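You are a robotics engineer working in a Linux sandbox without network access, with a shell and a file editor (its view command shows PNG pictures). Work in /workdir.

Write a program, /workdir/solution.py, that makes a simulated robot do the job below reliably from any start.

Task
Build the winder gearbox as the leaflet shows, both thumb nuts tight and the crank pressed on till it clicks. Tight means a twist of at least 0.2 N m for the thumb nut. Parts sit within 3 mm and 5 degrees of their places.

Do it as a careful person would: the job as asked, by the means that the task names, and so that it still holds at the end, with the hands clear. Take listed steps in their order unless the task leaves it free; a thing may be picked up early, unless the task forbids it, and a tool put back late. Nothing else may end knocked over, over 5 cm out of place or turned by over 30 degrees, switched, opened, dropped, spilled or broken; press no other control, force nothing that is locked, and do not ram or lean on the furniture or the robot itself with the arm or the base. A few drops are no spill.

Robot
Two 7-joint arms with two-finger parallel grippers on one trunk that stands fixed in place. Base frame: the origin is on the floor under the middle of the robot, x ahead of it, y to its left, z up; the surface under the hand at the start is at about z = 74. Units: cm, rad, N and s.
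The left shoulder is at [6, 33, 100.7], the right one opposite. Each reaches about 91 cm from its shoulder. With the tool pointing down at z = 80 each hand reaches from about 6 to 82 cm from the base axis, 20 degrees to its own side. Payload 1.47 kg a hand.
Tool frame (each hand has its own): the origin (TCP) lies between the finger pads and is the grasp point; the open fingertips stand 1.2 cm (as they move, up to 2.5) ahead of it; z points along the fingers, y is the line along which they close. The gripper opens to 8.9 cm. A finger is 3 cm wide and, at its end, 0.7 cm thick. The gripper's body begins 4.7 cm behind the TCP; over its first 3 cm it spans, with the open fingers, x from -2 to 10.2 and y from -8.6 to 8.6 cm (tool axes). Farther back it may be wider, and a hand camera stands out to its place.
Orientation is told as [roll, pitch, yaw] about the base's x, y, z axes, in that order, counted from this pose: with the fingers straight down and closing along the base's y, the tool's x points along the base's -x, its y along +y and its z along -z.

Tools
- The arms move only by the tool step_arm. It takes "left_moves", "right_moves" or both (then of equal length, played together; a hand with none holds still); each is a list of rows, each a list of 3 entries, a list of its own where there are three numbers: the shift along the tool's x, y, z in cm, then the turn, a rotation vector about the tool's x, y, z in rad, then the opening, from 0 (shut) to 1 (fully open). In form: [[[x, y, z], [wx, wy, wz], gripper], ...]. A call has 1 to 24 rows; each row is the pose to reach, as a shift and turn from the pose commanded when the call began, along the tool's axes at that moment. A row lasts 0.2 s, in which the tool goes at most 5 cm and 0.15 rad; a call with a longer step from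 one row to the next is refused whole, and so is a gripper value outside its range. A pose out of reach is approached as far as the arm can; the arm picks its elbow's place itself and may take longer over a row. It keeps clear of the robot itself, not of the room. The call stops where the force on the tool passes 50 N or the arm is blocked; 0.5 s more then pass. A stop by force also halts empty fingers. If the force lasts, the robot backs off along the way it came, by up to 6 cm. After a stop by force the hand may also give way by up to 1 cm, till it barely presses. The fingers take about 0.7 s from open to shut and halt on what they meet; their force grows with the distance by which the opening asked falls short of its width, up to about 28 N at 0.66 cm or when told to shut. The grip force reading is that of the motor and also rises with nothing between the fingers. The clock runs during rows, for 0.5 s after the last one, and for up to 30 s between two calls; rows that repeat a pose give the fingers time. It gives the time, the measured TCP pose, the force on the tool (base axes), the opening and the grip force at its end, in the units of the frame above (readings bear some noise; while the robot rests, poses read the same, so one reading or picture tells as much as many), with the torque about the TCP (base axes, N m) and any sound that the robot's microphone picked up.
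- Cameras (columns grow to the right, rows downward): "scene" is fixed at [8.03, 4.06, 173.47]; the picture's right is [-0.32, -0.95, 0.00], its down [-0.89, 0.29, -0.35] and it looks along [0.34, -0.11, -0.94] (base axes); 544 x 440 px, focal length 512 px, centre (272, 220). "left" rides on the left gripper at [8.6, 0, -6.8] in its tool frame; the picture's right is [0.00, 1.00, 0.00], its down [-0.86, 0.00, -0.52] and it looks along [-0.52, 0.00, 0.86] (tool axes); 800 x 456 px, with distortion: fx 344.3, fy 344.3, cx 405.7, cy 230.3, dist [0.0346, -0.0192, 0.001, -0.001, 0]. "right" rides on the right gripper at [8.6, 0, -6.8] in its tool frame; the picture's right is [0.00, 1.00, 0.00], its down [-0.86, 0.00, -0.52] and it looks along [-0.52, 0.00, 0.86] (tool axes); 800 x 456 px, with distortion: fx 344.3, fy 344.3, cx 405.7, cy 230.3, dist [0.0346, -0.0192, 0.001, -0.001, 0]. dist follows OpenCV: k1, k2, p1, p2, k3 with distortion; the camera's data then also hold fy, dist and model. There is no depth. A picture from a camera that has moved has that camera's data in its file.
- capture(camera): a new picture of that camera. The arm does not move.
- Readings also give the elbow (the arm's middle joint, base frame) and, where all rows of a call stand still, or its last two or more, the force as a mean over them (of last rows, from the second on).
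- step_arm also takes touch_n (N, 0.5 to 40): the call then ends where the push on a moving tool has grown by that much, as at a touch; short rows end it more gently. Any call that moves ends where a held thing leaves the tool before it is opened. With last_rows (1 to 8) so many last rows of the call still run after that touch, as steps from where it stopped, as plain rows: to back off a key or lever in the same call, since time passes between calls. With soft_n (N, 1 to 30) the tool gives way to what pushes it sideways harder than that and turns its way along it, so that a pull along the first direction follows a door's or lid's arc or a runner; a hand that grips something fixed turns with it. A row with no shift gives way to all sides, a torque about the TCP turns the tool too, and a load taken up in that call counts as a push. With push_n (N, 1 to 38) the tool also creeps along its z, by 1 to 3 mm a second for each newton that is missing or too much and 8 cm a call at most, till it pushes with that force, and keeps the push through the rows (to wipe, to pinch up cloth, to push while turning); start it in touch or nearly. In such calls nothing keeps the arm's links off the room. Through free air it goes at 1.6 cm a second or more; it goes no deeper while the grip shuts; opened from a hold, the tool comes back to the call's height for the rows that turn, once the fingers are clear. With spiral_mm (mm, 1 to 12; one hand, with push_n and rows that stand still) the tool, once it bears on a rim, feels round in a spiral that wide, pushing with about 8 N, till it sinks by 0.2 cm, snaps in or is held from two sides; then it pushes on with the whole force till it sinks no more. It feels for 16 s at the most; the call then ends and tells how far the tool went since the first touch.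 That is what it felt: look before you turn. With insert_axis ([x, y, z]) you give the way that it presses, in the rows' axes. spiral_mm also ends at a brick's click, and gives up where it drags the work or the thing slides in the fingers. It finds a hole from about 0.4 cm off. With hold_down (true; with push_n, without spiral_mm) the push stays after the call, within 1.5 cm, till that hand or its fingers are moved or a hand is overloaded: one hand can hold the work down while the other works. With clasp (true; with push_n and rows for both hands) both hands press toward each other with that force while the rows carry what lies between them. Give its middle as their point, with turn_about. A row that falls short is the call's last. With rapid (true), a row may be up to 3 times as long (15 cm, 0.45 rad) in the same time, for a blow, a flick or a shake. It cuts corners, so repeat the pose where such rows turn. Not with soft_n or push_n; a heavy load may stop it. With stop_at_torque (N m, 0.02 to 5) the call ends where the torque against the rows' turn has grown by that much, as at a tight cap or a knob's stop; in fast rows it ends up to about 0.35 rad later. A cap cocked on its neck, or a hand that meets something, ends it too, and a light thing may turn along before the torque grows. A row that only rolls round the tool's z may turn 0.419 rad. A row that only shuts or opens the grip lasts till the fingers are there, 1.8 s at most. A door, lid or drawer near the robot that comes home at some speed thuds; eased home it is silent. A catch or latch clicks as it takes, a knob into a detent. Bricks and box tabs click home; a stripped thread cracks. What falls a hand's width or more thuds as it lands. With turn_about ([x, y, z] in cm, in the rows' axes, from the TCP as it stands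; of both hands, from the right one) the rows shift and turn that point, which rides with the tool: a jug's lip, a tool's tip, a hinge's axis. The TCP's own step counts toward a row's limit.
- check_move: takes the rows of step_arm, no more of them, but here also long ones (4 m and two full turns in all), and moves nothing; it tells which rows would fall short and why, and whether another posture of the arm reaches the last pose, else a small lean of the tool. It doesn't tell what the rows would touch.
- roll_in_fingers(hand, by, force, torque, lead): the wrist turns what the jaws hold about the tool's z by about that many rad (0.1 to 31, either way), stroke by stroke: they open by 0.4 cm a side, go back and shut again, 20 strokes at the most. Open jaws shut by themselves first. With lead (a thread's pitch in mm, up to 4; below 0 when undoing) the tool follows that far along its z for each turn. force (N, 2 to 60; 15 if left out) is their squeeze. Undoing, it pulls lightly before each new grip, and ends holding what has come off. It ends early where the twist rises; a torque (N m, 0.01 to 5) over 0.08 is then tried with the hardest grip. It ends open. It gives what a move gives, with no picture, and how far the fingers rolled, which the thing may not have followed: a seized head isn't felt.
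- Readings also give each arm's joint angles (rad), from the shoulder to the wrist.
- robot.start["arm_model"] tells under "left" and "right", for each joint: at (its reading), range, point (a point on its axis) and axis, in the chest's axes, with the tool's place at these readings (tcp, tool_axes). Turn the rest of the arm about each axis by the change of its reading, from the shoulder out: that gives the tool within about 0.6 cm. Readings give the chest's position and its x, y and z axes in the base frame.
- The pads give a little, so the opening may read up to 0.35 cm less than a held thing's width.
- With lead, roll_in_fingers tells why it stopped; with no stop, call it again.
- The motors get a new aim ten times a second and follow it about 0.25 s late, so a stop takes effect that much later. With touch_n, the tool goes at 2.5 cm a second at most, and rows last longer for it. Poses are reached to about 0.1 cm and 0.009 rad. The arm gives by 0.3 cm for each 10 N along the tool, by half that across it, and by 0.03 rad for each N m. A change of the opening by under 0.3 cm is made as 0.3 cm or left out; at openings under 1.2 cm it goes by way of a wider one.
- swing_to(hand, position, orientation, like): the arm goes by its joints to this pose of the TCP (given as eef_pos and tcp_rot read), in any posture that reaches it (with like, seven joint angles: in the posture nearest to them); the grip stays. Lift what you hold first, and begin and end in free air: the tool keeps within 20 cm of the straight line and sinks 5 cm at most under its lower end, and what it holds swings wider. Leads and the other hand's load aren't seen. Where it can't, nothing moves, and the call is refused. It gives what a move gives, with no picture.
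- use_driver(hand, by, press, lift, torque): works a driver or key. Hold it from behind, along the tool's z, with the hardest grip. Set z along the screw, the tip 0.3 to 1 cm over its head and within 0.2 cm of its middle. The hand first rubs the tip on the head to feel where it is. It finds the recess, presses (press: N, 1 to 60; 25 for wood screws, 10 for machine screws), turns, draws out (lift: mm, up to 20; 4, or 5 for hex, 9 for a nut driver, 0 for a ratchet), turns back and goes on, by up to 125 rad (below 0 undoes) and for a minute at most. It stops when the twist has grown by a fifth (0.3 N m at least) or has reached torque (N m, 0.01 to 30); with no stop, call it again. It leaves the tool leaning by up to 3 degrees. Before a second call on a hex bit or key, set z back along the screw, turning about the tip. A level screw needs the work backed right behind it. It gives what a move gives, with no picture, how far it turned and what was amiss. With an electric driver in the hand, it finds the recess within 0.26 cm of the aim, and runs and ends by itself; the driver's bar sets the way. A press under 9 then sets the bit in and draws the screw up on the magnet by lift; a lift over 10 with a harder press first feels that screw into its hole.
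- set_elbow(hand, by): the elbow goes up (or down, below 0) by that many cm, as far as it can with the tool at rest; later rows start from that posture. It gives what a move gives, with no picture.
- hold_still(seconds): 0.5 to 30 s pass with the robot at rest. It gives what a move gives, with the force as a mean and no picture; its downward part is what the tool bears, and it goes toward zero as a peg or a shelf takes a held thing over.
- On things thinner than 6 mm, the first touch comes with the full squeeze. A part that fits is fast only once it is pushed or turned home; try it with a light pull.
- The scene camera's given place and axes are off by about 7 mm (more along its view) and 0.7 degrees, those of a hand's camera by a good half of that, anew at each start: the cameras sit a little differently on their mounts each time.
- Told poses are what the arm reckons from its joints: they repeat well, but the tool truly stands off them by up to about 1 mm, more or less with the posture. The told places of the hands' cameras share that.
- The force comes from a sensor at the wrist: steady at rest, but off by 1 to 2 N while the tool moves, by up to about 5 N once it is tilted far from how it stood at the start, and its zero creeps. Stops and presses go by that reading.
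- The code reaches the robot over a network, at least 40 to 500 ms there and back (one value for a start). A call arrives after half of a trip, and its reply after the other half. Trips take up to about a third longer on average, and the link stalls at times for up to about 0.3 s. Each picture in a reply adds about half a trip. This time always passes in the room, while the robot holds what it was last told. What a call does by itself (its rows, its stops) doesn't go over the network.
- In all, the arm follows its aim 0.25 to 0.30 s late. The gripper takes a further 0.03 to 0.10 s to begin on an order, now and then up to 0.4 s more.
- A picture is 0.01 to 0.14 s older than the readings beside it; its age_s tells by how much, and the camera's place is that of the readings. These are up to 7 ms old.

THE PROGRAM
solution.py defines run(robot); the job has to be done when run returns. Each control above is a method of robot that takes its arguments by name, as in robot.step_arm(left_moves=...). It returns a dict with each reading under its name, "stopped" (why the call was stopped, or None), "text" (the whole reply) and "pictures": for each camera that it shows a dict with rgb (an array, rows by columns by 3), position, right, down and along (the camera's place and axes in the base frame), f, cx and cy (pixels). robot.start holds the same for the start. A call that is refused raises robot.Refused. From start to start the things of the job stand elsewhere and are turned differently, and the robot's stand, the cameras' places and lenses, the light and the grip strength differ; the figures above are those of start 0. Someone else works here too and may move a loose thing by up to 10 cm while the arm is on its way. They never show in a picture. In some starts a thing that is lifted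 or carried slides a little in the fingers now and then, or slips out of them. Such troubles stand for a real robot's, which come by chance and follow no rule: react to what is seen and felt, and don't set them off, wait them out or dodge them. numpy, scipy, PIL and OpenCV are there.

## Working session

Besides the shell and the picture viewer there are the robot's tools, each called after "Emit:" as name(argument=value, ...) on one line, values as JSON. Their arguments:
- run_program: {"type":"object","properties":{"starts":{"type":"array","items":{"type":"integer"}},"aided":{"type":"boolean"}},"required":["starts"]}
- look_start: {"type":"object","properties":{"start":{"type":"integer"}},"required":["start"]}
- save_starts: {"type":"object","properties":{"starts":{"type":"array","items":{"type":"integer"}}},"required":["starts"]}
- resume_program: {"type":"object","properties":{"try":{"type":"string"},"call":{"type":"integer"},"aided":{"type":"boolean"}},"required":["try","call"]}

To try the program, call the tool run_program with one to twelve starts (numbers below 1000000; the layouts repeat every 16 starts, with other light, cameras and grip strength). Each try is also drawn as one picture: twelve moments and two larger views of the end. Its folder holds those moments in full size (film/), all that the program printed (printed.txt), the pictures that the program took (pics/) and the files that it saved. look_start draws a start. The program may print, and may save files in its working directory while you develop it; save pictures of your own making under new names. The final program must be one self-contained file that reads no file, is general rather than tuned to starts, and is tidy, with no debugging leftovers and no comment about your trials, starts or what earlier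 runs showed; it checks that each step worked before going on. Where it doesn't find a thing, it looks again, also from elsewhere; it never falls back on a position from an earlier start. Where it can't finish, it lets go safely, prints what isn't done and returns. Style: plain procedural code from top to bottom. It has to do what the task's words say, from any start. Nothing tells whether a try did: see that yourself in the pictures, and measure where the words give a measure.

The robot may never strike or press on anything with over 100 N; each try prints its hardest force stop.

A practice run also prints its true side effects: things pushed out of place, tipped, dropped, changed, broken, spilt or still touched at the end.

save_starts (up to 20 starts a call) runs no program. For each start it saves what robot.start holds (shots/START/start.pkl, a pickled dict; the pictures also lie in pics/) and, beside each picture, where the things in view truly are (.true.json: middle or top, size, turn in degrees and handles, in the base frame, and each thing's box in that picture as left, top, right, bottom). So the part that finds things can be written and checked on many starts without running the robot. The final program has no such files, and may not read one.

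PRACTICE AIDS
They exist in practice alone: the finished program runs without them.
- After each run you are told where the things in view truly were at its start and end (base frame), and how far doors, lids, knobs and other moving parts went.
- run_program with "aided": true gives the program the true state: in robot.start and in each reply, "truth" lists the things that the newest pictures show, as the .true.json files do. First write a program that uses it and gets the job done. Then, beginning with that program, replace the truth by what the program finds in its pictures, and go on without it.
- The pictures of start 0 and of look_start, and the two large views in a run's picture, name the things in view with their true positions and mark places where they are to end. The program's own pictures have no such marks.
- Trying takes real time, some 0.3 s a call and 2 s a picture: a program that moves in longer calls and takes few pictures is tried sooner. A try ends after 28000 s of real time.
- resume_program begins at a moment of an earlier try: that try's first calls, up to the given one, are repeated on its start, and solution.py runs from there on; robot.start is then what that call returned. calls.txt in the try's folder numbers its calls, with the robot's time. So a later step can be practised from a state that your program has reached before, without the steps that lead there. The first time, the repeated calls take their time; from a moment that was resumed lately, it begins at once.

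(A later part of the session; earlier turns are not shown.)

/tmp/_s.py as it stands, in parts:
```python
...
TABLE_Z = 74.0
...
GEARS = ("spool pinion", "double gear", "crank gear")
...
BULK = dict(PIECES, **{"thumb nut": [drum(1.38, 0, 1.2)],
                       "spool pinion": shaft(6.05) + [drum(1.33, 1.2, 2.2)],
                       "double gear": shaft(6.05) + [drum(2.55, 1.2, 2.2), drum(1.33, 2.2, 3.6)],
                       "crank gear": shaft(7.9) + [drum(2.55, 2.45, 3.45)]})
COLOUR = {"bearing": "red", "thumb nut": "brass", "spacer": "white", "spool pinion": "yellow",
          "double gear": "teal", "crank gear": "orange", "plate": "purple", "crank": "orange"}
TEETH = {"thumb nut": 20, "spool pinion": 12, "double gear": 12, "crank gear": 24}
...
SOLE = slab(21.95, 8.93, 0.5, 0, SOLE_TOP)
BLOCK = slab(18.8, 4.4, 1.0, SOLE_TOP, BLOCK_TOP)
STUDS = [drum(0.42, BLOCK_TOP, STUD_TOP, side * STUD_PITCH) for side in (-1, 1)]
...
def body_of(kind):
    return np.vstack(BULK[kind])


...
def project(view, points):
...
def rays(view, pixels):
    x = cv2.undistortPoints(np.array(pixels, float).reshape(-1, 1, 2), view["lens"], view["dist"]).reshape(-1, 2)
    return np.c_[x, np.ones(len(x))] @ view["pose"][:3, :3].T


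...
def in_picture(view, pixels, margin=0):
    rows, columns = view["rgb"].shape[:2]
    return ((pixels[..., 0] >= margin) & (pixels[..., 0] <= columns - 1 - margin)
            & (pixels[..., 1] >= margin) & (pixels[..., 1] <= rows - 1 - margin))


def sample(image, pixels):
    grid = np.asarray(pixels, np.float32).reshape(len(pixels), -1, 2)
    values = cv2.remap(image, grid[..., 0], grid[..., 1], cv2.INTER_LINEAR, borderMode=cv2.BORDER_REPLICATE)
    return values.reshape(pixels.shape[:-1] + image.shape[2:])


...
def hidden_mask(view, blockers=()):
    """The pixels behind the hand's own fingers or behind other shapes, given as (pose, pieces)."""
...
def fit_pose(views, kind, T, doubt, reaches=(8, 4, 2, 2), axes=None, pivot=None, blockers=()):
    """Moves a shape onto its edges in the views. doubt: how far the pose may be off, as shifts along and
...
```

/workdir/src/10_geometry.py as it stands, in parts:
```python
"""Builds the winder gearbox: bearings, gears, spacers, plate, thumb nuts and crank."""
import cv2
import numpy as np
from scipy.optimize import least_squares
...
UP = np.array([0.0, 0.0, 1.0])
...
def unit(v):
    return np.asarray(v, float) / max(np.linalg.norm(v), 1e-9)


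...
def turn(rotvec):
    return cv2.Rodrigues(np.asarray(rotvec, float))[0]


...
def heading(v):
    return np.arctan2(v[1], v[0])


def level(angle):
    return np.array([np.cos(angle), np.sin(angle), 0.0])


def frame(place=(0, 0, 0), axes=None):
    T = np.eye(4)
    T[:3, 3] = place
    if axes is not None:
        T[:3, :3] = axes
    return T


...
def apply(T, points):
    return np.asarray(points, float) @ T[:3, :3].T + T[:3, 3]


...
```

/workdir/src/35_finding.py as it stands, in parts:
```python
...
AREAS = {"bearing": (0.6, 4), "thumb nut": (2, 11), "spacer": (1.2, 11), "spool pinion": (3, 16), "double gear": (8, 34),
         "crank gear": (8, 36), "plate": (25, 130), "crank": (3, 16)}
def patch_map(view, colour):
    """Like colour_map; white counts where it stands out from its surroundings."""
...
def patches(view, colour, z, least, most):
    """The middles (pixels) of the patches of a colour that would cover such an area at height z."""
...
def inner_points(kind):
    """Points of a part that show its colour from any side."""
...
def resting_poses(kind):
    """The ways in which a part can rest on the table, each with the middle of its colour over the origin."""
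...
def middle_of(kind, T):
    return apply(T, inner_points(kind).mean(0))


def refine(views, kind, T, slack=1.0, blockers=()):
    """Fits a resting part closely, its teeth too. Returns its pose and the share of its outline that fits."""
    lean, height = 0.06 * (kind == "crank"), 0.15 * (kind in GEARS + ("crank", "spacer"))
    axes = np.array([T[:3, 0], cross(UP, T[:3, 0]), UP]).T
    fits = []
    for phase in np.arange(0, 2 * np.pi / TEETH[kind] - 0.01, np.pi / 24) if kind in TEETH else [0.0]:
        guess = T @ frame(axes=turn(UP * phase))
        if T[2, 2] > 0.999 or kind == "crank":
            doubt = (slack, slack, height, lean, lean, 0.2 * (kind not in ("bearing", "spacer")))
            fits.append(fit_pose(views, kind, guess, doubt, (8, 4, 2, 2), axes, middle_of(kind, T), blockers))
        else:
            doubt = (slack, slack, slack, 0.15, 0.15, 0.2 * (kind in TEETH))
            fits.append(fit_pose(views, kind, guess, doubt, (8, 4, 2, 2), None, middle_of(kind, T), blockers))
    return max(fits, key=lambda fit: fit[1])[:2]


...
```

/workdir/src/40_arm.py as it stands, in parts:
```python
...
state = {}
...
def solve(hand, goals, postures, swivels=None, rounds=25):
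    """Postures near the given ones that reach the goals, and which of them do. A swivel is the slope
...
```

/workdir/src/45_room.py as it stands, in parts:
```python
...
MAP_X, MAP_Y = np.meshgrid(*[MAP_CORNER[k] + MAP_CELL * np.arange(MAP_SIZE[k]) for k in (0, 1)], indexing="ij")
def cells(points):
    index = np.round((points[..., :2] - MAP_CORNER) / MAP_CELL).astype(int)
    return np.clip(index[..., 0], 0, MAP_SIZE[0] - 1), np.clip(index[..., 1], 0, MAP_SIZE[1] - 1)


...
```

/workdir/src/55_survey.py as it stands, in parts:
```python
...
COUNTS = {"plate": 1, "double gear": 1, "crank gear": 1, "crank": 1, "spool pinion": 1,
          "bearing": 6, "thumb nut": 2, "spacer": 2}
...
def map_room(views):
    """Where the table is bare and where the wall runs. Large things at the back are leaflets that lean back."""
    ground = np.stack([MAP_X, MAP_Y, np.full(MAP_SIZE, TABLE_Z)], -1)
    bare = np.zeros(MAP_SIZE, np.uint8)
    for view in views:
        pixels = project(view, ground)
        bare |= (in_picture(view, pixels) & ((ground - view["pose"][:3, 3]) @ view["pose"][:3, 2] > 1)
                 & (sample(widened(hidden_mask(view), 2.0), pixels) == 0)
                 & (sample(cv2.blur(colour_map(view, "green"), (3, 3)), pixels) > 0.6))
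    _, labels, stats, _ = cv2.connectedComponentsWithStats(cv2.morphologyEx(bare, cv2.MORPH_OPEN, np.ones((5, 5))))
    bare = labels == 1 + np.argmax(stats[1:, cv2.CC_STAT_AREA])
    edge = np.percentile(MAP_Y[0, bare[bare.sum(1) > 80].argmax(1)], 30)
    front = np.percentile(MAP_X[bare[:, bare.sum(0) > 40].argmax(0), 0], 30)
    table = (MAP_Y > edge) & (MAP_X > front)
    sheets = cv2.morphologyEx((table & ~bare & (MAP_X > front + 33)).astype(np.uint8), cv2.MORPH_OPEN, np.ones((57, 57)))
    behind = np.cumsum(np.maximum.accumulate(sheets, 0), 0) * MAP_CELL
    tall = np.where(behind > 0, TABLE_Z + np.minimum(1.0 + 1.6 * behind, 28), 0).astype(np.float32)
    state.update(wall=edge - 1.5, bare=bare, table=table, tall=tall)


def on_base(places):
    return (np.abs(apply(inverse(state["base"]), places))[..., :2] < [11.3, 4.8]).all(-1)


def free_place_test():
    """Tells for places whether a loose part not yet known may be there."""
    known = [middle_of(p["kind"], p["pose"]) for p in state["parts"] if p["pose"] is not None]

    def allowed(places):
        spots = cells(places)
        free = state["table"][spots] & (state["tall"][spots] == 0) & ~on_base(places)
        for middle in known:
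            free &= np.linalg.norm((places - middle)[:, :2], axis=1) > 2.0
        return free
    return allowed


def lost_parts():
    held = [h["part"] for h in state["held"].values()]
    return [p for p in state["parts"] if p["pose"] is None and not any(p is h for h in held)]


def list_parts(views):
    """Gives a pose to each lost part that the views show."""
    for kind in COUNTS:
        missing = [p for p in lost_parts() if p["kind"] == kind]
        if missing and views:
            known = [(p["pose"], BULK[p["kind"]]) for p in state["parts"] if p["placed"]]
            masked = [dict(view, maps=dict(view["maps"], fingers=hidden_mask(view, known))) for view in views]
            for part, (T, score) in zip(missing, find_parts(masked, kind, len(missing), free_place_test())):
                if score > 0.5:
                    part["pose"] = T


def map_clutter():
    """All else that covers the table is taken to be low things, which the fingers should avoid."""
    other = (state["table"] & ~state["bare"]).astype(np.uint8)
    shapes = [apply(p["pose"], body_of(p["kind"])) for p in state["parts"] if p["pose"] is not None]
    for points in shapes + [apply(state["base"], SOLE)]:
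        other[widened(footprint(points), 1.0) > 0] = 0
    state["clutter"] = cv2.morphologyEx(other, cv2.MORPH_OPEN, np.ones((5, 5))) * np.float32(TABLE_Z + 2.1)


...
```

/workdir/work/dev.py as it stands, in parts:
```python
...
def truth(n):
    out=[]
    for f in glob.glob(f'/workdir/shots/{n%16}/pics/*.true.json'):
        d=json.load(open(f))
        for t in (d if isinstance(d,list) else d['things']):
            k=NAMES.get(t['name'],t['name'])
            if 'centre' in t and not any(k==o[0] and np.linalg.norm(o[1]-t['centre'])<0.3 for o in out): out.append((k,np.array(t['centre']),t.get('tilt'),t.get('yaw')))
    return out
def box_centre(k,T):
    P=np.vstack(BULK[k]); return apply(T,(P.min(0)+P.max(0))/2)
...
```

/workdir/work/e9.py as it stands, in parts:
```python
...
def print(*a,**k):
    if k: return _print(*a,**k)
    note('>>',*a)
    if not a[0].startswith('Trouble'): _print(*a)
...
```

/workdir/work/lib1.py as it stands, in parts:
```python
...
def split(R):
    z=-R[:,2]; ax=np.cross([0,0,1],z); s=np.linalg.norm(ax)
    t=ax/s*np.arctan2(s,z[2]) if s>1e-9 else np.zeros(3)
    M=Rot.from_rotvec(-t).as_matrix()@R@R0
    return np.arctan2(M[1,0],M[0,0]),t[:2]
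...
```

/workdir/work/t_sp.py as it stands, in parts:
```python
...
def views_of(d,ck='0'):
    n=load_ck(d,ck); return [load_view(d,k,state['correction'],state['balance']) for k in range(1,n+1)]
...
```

View /workdir/work/m.png

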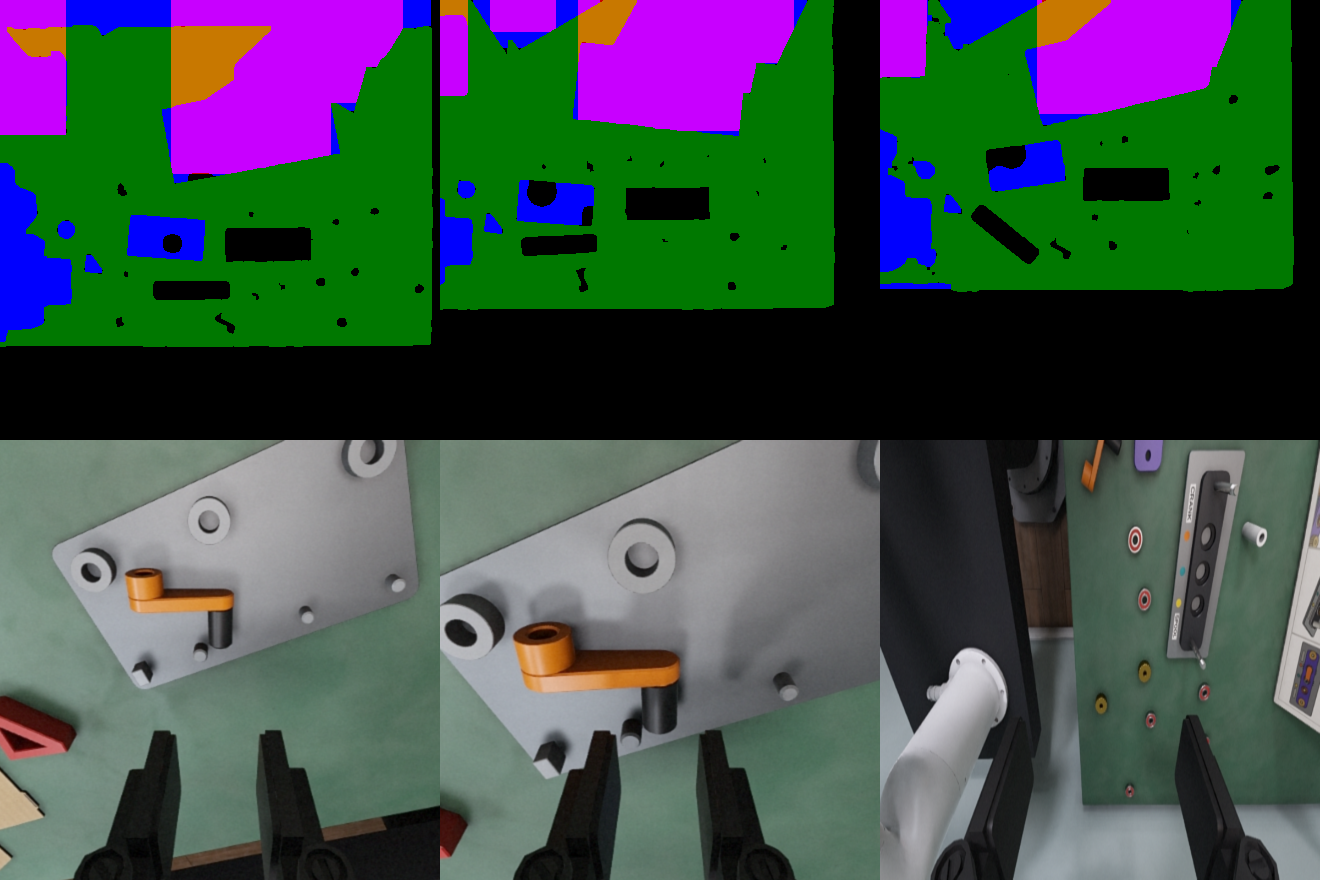

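```bash
cd /workdir; cat > work/ed.py <<'E'
def sub(f,a,b):
    f='/workdir/src/'+f; s=open(f).read(); assert s.count(a)==1,(f,a,s.count(a)); open(f,'w').write(s.replace(a,b))
def between(f,a,b,new):
    f='/workdir/src/'+f; s=open(f).read(); i=s.index(a); j=s.index(b,i) if b else len(s); open(f,'w').write(s[:i]+new+s[j:])
E
python3 - <<'E'
exec(open('/workdir/work/ed.py').read())
between('35_finding.py','def refine(',None,'''def rests_flat(kind, T):
    """Whether a pose is the part's plain one on a level support."""
    if kind == "crank":
        return np.abs(T[2, [0, 2]]).max() < 0.1
    return T[2, 2] > 0.999999 and (kind in GEARS + ("spacer",) or abs(T[2, 3] - TABLE_Z) < 0.01)


def refine(views, kind, T, slack=1.0):
    """Fits a resting part closely, its teeth too. Returns its pose and the share of its outline that fits."""
    spin = 0.2 * (kind not in ("bearing", "spacer"))
    if rests_flat(kind, T):
        lean, height = 0.06 * (kind == "crank"), 0.15 * (kind in GEARS + ("crank", "spacer"))
        doubt, axes = (slack, slack, height, lean, lean, spin), turn(UP * heading(T[:3, 0]))
    else:
        doubt, axes = (slack, slack, slack, 0.15, 0.15, spin), None
    reaches = (16, 8, 8, 4, 2, 2) if kind == "plate" else (8, 4, 2, 2)
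    phases = np.arange(0, 2 * np.pi / TEETH[kind] - 0.01, np.pi / 24) if kind in TEETH else [0.0]
    fits = [fit_pose(views, kind, T @ frame(axes=turn(UP * phase)), doubt, reaches, axes, middle_of(kind, T)) for phase in phases]
    return max(fits, key=lambda fit: fit[1])[:2]


def table_guesses(views, kind):
    """Poses on the table in which a part would explain a patch of its colour."""
    rests = resting_poses(kind)
    heights = rests[:, 2, :3] @ inner_points(kind).mean(0) + rests[:, 2, 3]
    guesses = [np.zeros((0, 4, 4))]
    for view in views:
        for pixel in patches(view, COLOUR[kind], heights.mean(), *AREAS[kind]):
            eye, d = view["pose"][:3, 3], rays(view, pixel)[0]
            poses = rests.copy()
            poses[:, :2, 3] += (eye + d * (heights[:, None] - eye[2]) / d[2])[:, :2]
            guesses.append(poses)
    return np.concatenate(guesses)


def stray_guesses(views, kind):
    """Poses at any slant, where the lines of sight to patches of the part's colour meet."""
    least, most = AREAS[kind]
    lines = [(view["pose"][:3, 3], unit(rays(view, pixel)[0])) for view in views
             for pixel in patches(view, COLOUR[kind], TABLE_Z + 2, 0.4 * least, 2 * most)]
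    meetings = []
    for (a, u), (b, v) in itertools.combinations(lines, 2):
        if u @ v < 0.97 and np.linalg.norm(a - b) > 1:
            s, t = np.linalg.solve([[1, -u @ v], [u @ v, -1]], [(b - a) @ u, (b - a) @ v])
            meetings.append((np.linalg.norm(a + s * u - b - t * v), (a + s * u + b + t * v) / 2))
    middles = []
    for gap, point in sorted(meetings, key=lambda meeting: meeting[0]):
        if gap < 0.25 * np.sqrt(most) and 0 < point[2] - TABLE_Z < 11 and all(np.linalg.norm(point - m) > 0.3 for m in middles):
            middles.append(point)
    tilts = np.arange({"plate": 3, "bearing": 7, "thumb nut": 7, "spacer": 7}.get(kind, 13)) * np.pi / 12
    spins = np.arange({"plate": 12, "crank": 24}.get(kind, 1)) * np.pi / 12
    slants = [turn(tilt * level(way)) for tilt in tilts for way in np.arange(0, 6.28, np.pi / 12 / max(np.sin(tilt), 0.01))]
    poses = np.array([frame(axes=slant @ turn(UP * spin)) @ frame(-inner_points(kind).mean(0)) for slant in slants for spin in spins])
    guesses = (np.array([frame(m) for m in middles[:30000 // len(poses)]]).reshape(-1, 1, 4, 4) @ poses).reshape(-1, 4, 4)
    return guesses[(guesses[:, 2, :3] @ body_of(kind)[::5].T).min(1) + guesses[:, 2, 3] > TABLE_Z - 0.6]


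def best_fits(views, kind, guesses, count):
    """Fits the guesses that match the part's colour best, at so many places. Returns (score, pose), the best first."""
    if len(guesses) == 0:
        return []
    points = inner_points(kind) @ guesses[:, :3, :3].transpose(0, 2, 1) + guesses[:, None, :3, 3]
    middles, hits, sights = points.mean(1), [], []
    for view in views:
        pixels = project(view, points)
        near = 25 / np.maximum(np.linalg.norm(middles - view["pose"][:3, 3], axis=1), 25)
        seen = near[:, None] * in_picture(view, pixels) * (sample(hidden_mask(view), pixels) == 0)
        hits.append((seen * sample(patch_map(view, COLOUR[kind]), pixels)).mean(1))
        sights.append(seen.mean(1))
    match, found = np.sum(hits, 0) / (np.sum(sights, 0) + 0.1), []
    while match.max() > 0.3 and len(found) < count:
        here = np.linalg.norm(middles - middles[match.argmax()], axis=1) < (6 if kind == "plate" else 2.2)
        best_views = [views[k] for k in np.argsort([-hit[match.argmax()] for hit in hits])[:4]]
        untried, fits = match * here, []
        while untried.max() > 0.3 and len(fits) < 6 and max([0] + [fit[0] for fit in fits]) < 0.8:
            upright = untried * (guesses[:, 2, 2] > 0.999)
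            k = np.argmax(upright if upright.max() > 0.7 * untried.max() else untried)
            T, share = refine(best_views, kind, guesses[k])
            sunk = apply(T, body_of(kind))[:, 2].min() < TABLE_Z - 0.35
            fits.append((0.0 if sunk else share * match[k] ** 0.25, T))
            untried[np.linalg.norm(points - points[k], axis=2).max(1) < 0.9] = 0
            untried[np.abs(guesses[:, :3, :3] - guesses[k, :3, :3]).max((1, 2)) < 0.1] = 0
        found.append(max(fits, key=lambda fit: fit[0]))
        match[here] = 0
    return sorted(found, key=lambda fit: -fit[0])
''')
sub('10_geometry.py','import cv2\n','import itertools\n\nimport cv2\n')
sub('55_survey.py','''    sheets = cv2.morphologyEx((table & ~bare & (MAP_X > front + 33)).astype(np.uint8), cv2.MORPH_OPEN, np.ones((57, 57)))
''','''    covered = (table & ~bare & (MAP_X > front + 33)).astype(np.uint8)
    sheets, wide = [cv2.morphologyEx(covered, cv2.MORPH_OPEN, np.ones((size, size))) for size in (57, 13)]
    for _ in range(20):
        sheets = cv2.dilate(sheets, np.ones((3, 3))) & wide
''')
between('55_survey.py','def free_place_test','def lost_parts','''def may_be_at(kind, guesses):
    """Those of the poses in which a loose part not yet known may be."""
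    middles = guesses[:, :3] @ np.append(inner_points(kind).mean(0), 1)
    free = state["table"][cells(middles)] & (state["tall"][cells(middles)] == 0)
    for part in state["parts"]:
        if part["pose"] is not None and part["kind"] != "plate":
            free &= np.linalg.norm(middles - middle_of(part["kind"], part["pose"]), axis=1) > 1.5
    return guesses[free]


''')
between('55_survey.py','def list_parts','def map_clutter','''def candidates(views, kind, count, strays):
    """Where the views show a part of this kind on the table and, with strays, on or against other things."""
    known = [(p["pose"], BULK[p["kind"]]) for p in state["parts"] if p["placed"]] + [(state["base"], [SOLE, BLOCK] + STUDS)]
    masked = [dict(view, maps=dict(view["maps"], fingers=hidden_mask(view, known))) for view in views]
    guesses = may_be_at(kind, table_guesses(masked, kind))
    found = best_fits(masked, kind, guesses[~on_base(guesses[:, :3, 3])], count + 6)
    if strays:
        found += [(score - 0.06, T) for score, T in best_fits(views, kind, may_be_at(kind, stray_guesses(views, kind)), 4)]
    denials = [place for denied, place in state["denied"] if denied == kind]
    found = [(score - 0.08 * sum(np.linalg.norm(middle_of(kind, T) - place) < 1.5 for place in denials), T) for score, T in found]
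    return sorted(found, key=lambda fit: -fit[0])


def list_parts(views, strays=False):
    """Gives a pose to each lost part that the views show."""
    for kind in COUNTS:
        missing = [p for p in lost_parts() if p["kind"] == kind]
        if missing and views:
            for score, T in candidates(views, kind, len(missing), strays):
                if missing and score > 0.5 and len(may_be_at(kind, T[None])):
                    missing.pop(0)["pose"] = T


''')
E
cat > work/t2.py <<'E'
import sys
exec(open('/workdir/work/t_sp.py').read().split("if __name__")[0])
stats={k:([],[]) for k in COUNTS}
for n in map(int,sys.argv[1:]):
    d='/workdir/runs/024_start%d'%n; vs=views_of(d); map_room(vs); state['denied']=[]
    for p in state['parts']: p['pose']=None
    tr=truth(n); t0=time.process_time()
    for kind in COUNTS:
        got=0
        for s,T in candidates(vs,kind,COUNTS[kind],False):
            c=box_centre(kind,T); ok=any(k==kind and np.linalg.norm(c-t)<1.3 for k,t,_,_ in tr); got+=ok
            stats[kind][0 if ok else 1].append(round(float(s),2))
            if ok:
                [p for p in state['parts'] if p['kind']==kind and p['pose'] is None][0]['pose']=T
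            if (not ok and s>0.42) or (ok and s<0.55): print(n,kind,'TRUE' if ok else 'false',round(s,2),c,round(T[2,2],2))
        if got!=COUNTS[kind]: print(n,kind,'got',got)
    print(n,'cpu %.0f'%(time.process_time()-t0),flush=True)
for k,(a,b) in stats.items(): print(k,'true',sorted(a)[:5],'false',sorted(b)[-5:])
E
(python3 work/t2.py 1 3 5 7 8 9 > /tmp/a.txt 2>&1 &); python3 work/t2.py 10 11 12 13 14 15; sleep 10; cat /tmp/a.txt
```

```text
10 crank gear false 0.66 [152.051  39.085  76.773] 0.69
10 bearing TRUE 0.53 [ 68.096 -34.097  74.4  ] 1.0
10 bearing TRUE 0.53 [ 38.798 -33.122  74.4  ] 1.0
10 bearing TRUE 0.51 [ 74.79  -33.946  74.4  ] 1.0
10 cpu 32
11 bearing TRUE 0.52 [ 66.532 -41.918  74.4  ] 1.0
11 bearing false 0.46 [ 80.869 192.737  74.4  ] 1.0
11 bearing TRUE 0.44 [ 64.295 -31.384  74.4  ] 1.0
11 bearing TRUE 0.38 [ 69.769 -28.315  74.4  ] 1.0
11 thumb nut false 0.62 [ 70.34  185.814  74.6  ] 1.0
11 cpu 24
12 crank gear false 0.54 [193.618 -44.129  76.012] -0.42
12 spool pinion false 0.74 [ 69.303 185.504  75.212] -0.2
12 bearing TRUE 0.52 [ 73.939 -30.481  74.4  ] 1.0
12 bearing TRUE 0.47 [ 65.949 -28.675  74.4  ] 1.0
12 thumb nut false 0.54 [ 71.616 186.438  74.6  ] 1.0
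12 cpu 30
13 crank false 0.6 [163.597  22.098  75.018] 0.0
13 crank false 0.52 [244.027  18.197  75.012] 0.0
13 bearing TRUE 0.54 [ 73.52  -42.251  74.4  ] 1.0
13 spacer false 0.42 [81.187 40.655 74.989] 0.27
13 spacer false 0.42 [56.662 21.38  74.603] 0.03
13 cpu 21
14 bearing TRUE 0.54 [ 61.398 -42.788  74.4  ] 1.0
14 bearing TRUE 0.51 [ 42.693 -53.902  74.4  ] 1.0
14 cpu 23
15 double gear TRUE 0.46 [55.415 29.217 77.064] 1.0
15 crank gear false 0.49 [169.469  22.873  76.939] 0.68
15 bearing TRUE 0.44 [ 60.196 -43.008  74.4  ] 1.0
15 bearing TRUE 0.42 [ 74.374 -43.03   74.4  ] 1.0
1 bearing TRUE 0.54 [ 70.848 -25.96   74.4  ] 1.0
1 cpu 32
3 crank gear false 0.44 [161.98   38.668  77.097] 0.67
3 bearing TRUE 0.46 [ 73.711 -34.324  74.4  ] 1.0
Traceback (most recent call last):
  File "/workdir/work/t2.py", line 14, in <module>
    [p for p in state['parts'] if p['kind']==kind and p['pose'] is None][0]['pose']=T
    ~~~~~~~~~~~~~~~~~~~~~~~~~~~~~~~~~~~~~~~~~~~~~~~~~~~~~~~~~~~~~~~~~~~~^^^
IndexError: list index out of rangeTraceback (most recent call last):
  File "/workdir/work/t2.py", line 14, in <module>
    [p for p in state['parts'] if p['kind']==kind and p['pose'] is None][0]['pose']=T
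    ~~~~~~~~~~~~~~~~~~~~~~~~~~~~~~~~~~~~~~~~~~~~~~~~~~~~~~~~~~~~~~~~~~~~^^^
IndexError: list index out of range
```

```bash
cd /workdir; python3 - <<'E'
exec(open('/workdir/work/ed.py').read())
sub('35_finding.py','share * match[k] ** 0.25','np.sqrt(share * match[k])')
sub('35_finding.py','for fit in fits]) < 0.8:','for fit in fits]) < 0.85:')
sub('55_survey.py','''    free = state["table"][cells(middles)] & (state["tall"][cells(middles)] == 0)
''','''    free = state["table"][cells(middles)] & (state["tall"][cells(middles)] == 0) & (np.abs(middles[:, :2]) < [96, 64]).all(1)
''')
sub('55_survey.py','if missing and score > 0.5 and','if missing and score > (0.64 if kind == "spacer" else 0.5) and')
s=open('work/t2.py').read().replace("            if ok:\n","            if ok and got<=COUNTS[kind]:\n").replace("s>0.42","s>0.5").replace("s<0.55","s<0.62"); open('work/t2.py','w').write(s)
E
(python3 work/t2.py 1 3 5 7 8 9 > /tmp/a.txt 2>&1 &); python3 work/t2.py 10 11 12 13 14 15 | grep -v cpu; sleep 25; grep -v cpu /tmp/a.txt
```

```text
10 thumb nut false 0.56 [65.09 32.48 74.6 ] 1.0
10 spacer false 0.55 [ 68.654 -20.285  75.069] -0.0
10 spacer false 0.52 [51.234 20.41  75.011] -0.02
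10 spacer false 0.52 [68.398  0.356 74.531] -0.0
11 bearing TRUE 0.6 [ 69.769 -28.315  74.4  ] 1.0
11 spacer false 0.54 [64.169 25.211 74.718] 0.01
12 spacer false 0.54 [60.138 12.438 74.62 ] 0.01
12 spacer false 0.52 [67.164 13.109 74.933] -0.13
13 bearing TRUE 0.58 [ 73.52  -42.251  74.4  ] 1.0
13 spacer false 0.58 [81.187 40.655 74.989] 0.27
13 spacer false 0.55 [56.662 21.38  74.603] 0.03
14 thumb nut false 0.51 [54.545  6.928 74.6  ] 1.0
14 spacer false 0.55 [81.317 40.56  75.063] -0.0
15 spool pinion false 0.53 [76.74  30.568 75.592] -0.04
15 bearing TRUE 0.59 [ 60.196 -43.008  74.4  ] 1.0
15 bearing TRUE 0.57 [ 74.374 -43.03   74.4  ] 1.0
15 thumb nut false 0.5 [75.65 29.41 74.6 ] 1.0
15 spacer TRUE 0.54 [85.511 16.06  75.311] 0.34
15 spacer got 3
plate true [0.73, 0.8, 0.83, 0.83, 0.83] false []
double gear true [0.65, 0.72, 0.77, 0.77, 0.83] false [0.19, 0.2, 0.33]
crank gear true [0.74, 0.75, 0.77, 0.78, 0.83] false [0.3, 0.31, 0.32, 0.35, 0.37]
crank true [0.82, 0.9, 0.91, 0.95, 0.95] false [0.27, 0.29, 0.29, 0.3, 0.32]
spool pinion true [0.73, 0.82, 0.85, 0.9, 0.91] false [0.42, 0.43, 0.45, 0.46, 0.53]
bearing true [0.57, 0.58, 0.59, 0.6, 0.63] false [0.17, 0.24]
thumb nut true [0.79, 0.83, 0.84, 0.85, 0.85] false [0.38, 0.48, 0.5, 0.51, 0.56]
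spacer true [0.54, 0.72, 0.75, 0.76, 0.76] false [0.54, 0.55, 0.55, 0.55, 0.58]
1 spool pinion false 0.51 [75.666 17.629 75.795] -0.08
1 spacer false 0.56 [53.254 22.892 74.61 ] -0.04
1 spacer false 0.53 [56.102  7.965 74.734] -0.08
1 spacer false 0.52 [77.134 -1.454 75.154] 0.04
3 spacer TRUE 0.53 [59.627 34.841 75.295] 0.46
3 spacer false 0.5 [77.388 -0.473 74.95 ] 0.1
3 spacer got 3
5 spool pinion false 0.53 [35.612 14.099 75.616] 0.0
5 thumb nut false 0.56 [35.831 12.603 74.6  ] 1.0
5 spacer false 0.58 [46.155 21.406 74.669] -0.03
5 spacer false 0.57 [76.921 49.205 74.6  ] 0.01
5 spacer false 0.52 [67.613  0.323 75.008] -0.0
5 spacer false 0.5 [50.661  9.311 74.717] -0.1
7 spacer false 0.59 [ 56.851 -28.786  75.007] -0.07
7 spacer false 0.51 [87.108 -6.578 74.639] -0.01
8 spool pinion false 0.52 [67.777  5.305 75.672] 0.01
8 spacer false 0.56 [62.879 24.265 75.102] -0.33
9 spool pinion false 0.66 [63.356 10.238 75.94 ] 0.17
9 spool pinion false 0.55 [64.753  8.831 75.862] 0.08
9 thumb nut false 0.5 [63.561  9.155 74.6  ] 1.0
9 spacer false 0.53 [56.755  9.067 74.616] 0.0
plate true [0.74, 0.8, 0.81, 0.84, 0.89] false []
double gear true [0.76, 0.78, 0.79, 0.81, 0.84] false [0.18, 0.23, 0.23, 0.24, 0.26]
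crank gear true [0.73, 0.75, 0.77, 0.86, 0.89] false [0.29, 0.34, 0.34, 0.34, 0.37]
crank true [0.87, 0.89, 0.92, 0.92, 0.93] false [0.25, 0.28, 0.28, 0.3, 0.32]
spool pinion true [0.73, 0.89, 0.91, 0.92, 0.93] false [0.51, 0.52, 0.53, 0.55, 0.66]
bearing true [0.62, 0.66, 0.66, 0.66, 0.7] false [0.23, 0.4]
thumb nut true [0.84, 0.85, 0.85, 0.87, 0.87] false [0.43, 0.45, 0.5, 0.5, 0.56]
spacer true [0.53, 0.77, 0.79, 0.83, 0.84] false [0.56, 0.56, 0.57, 0.58, 0.59]
```

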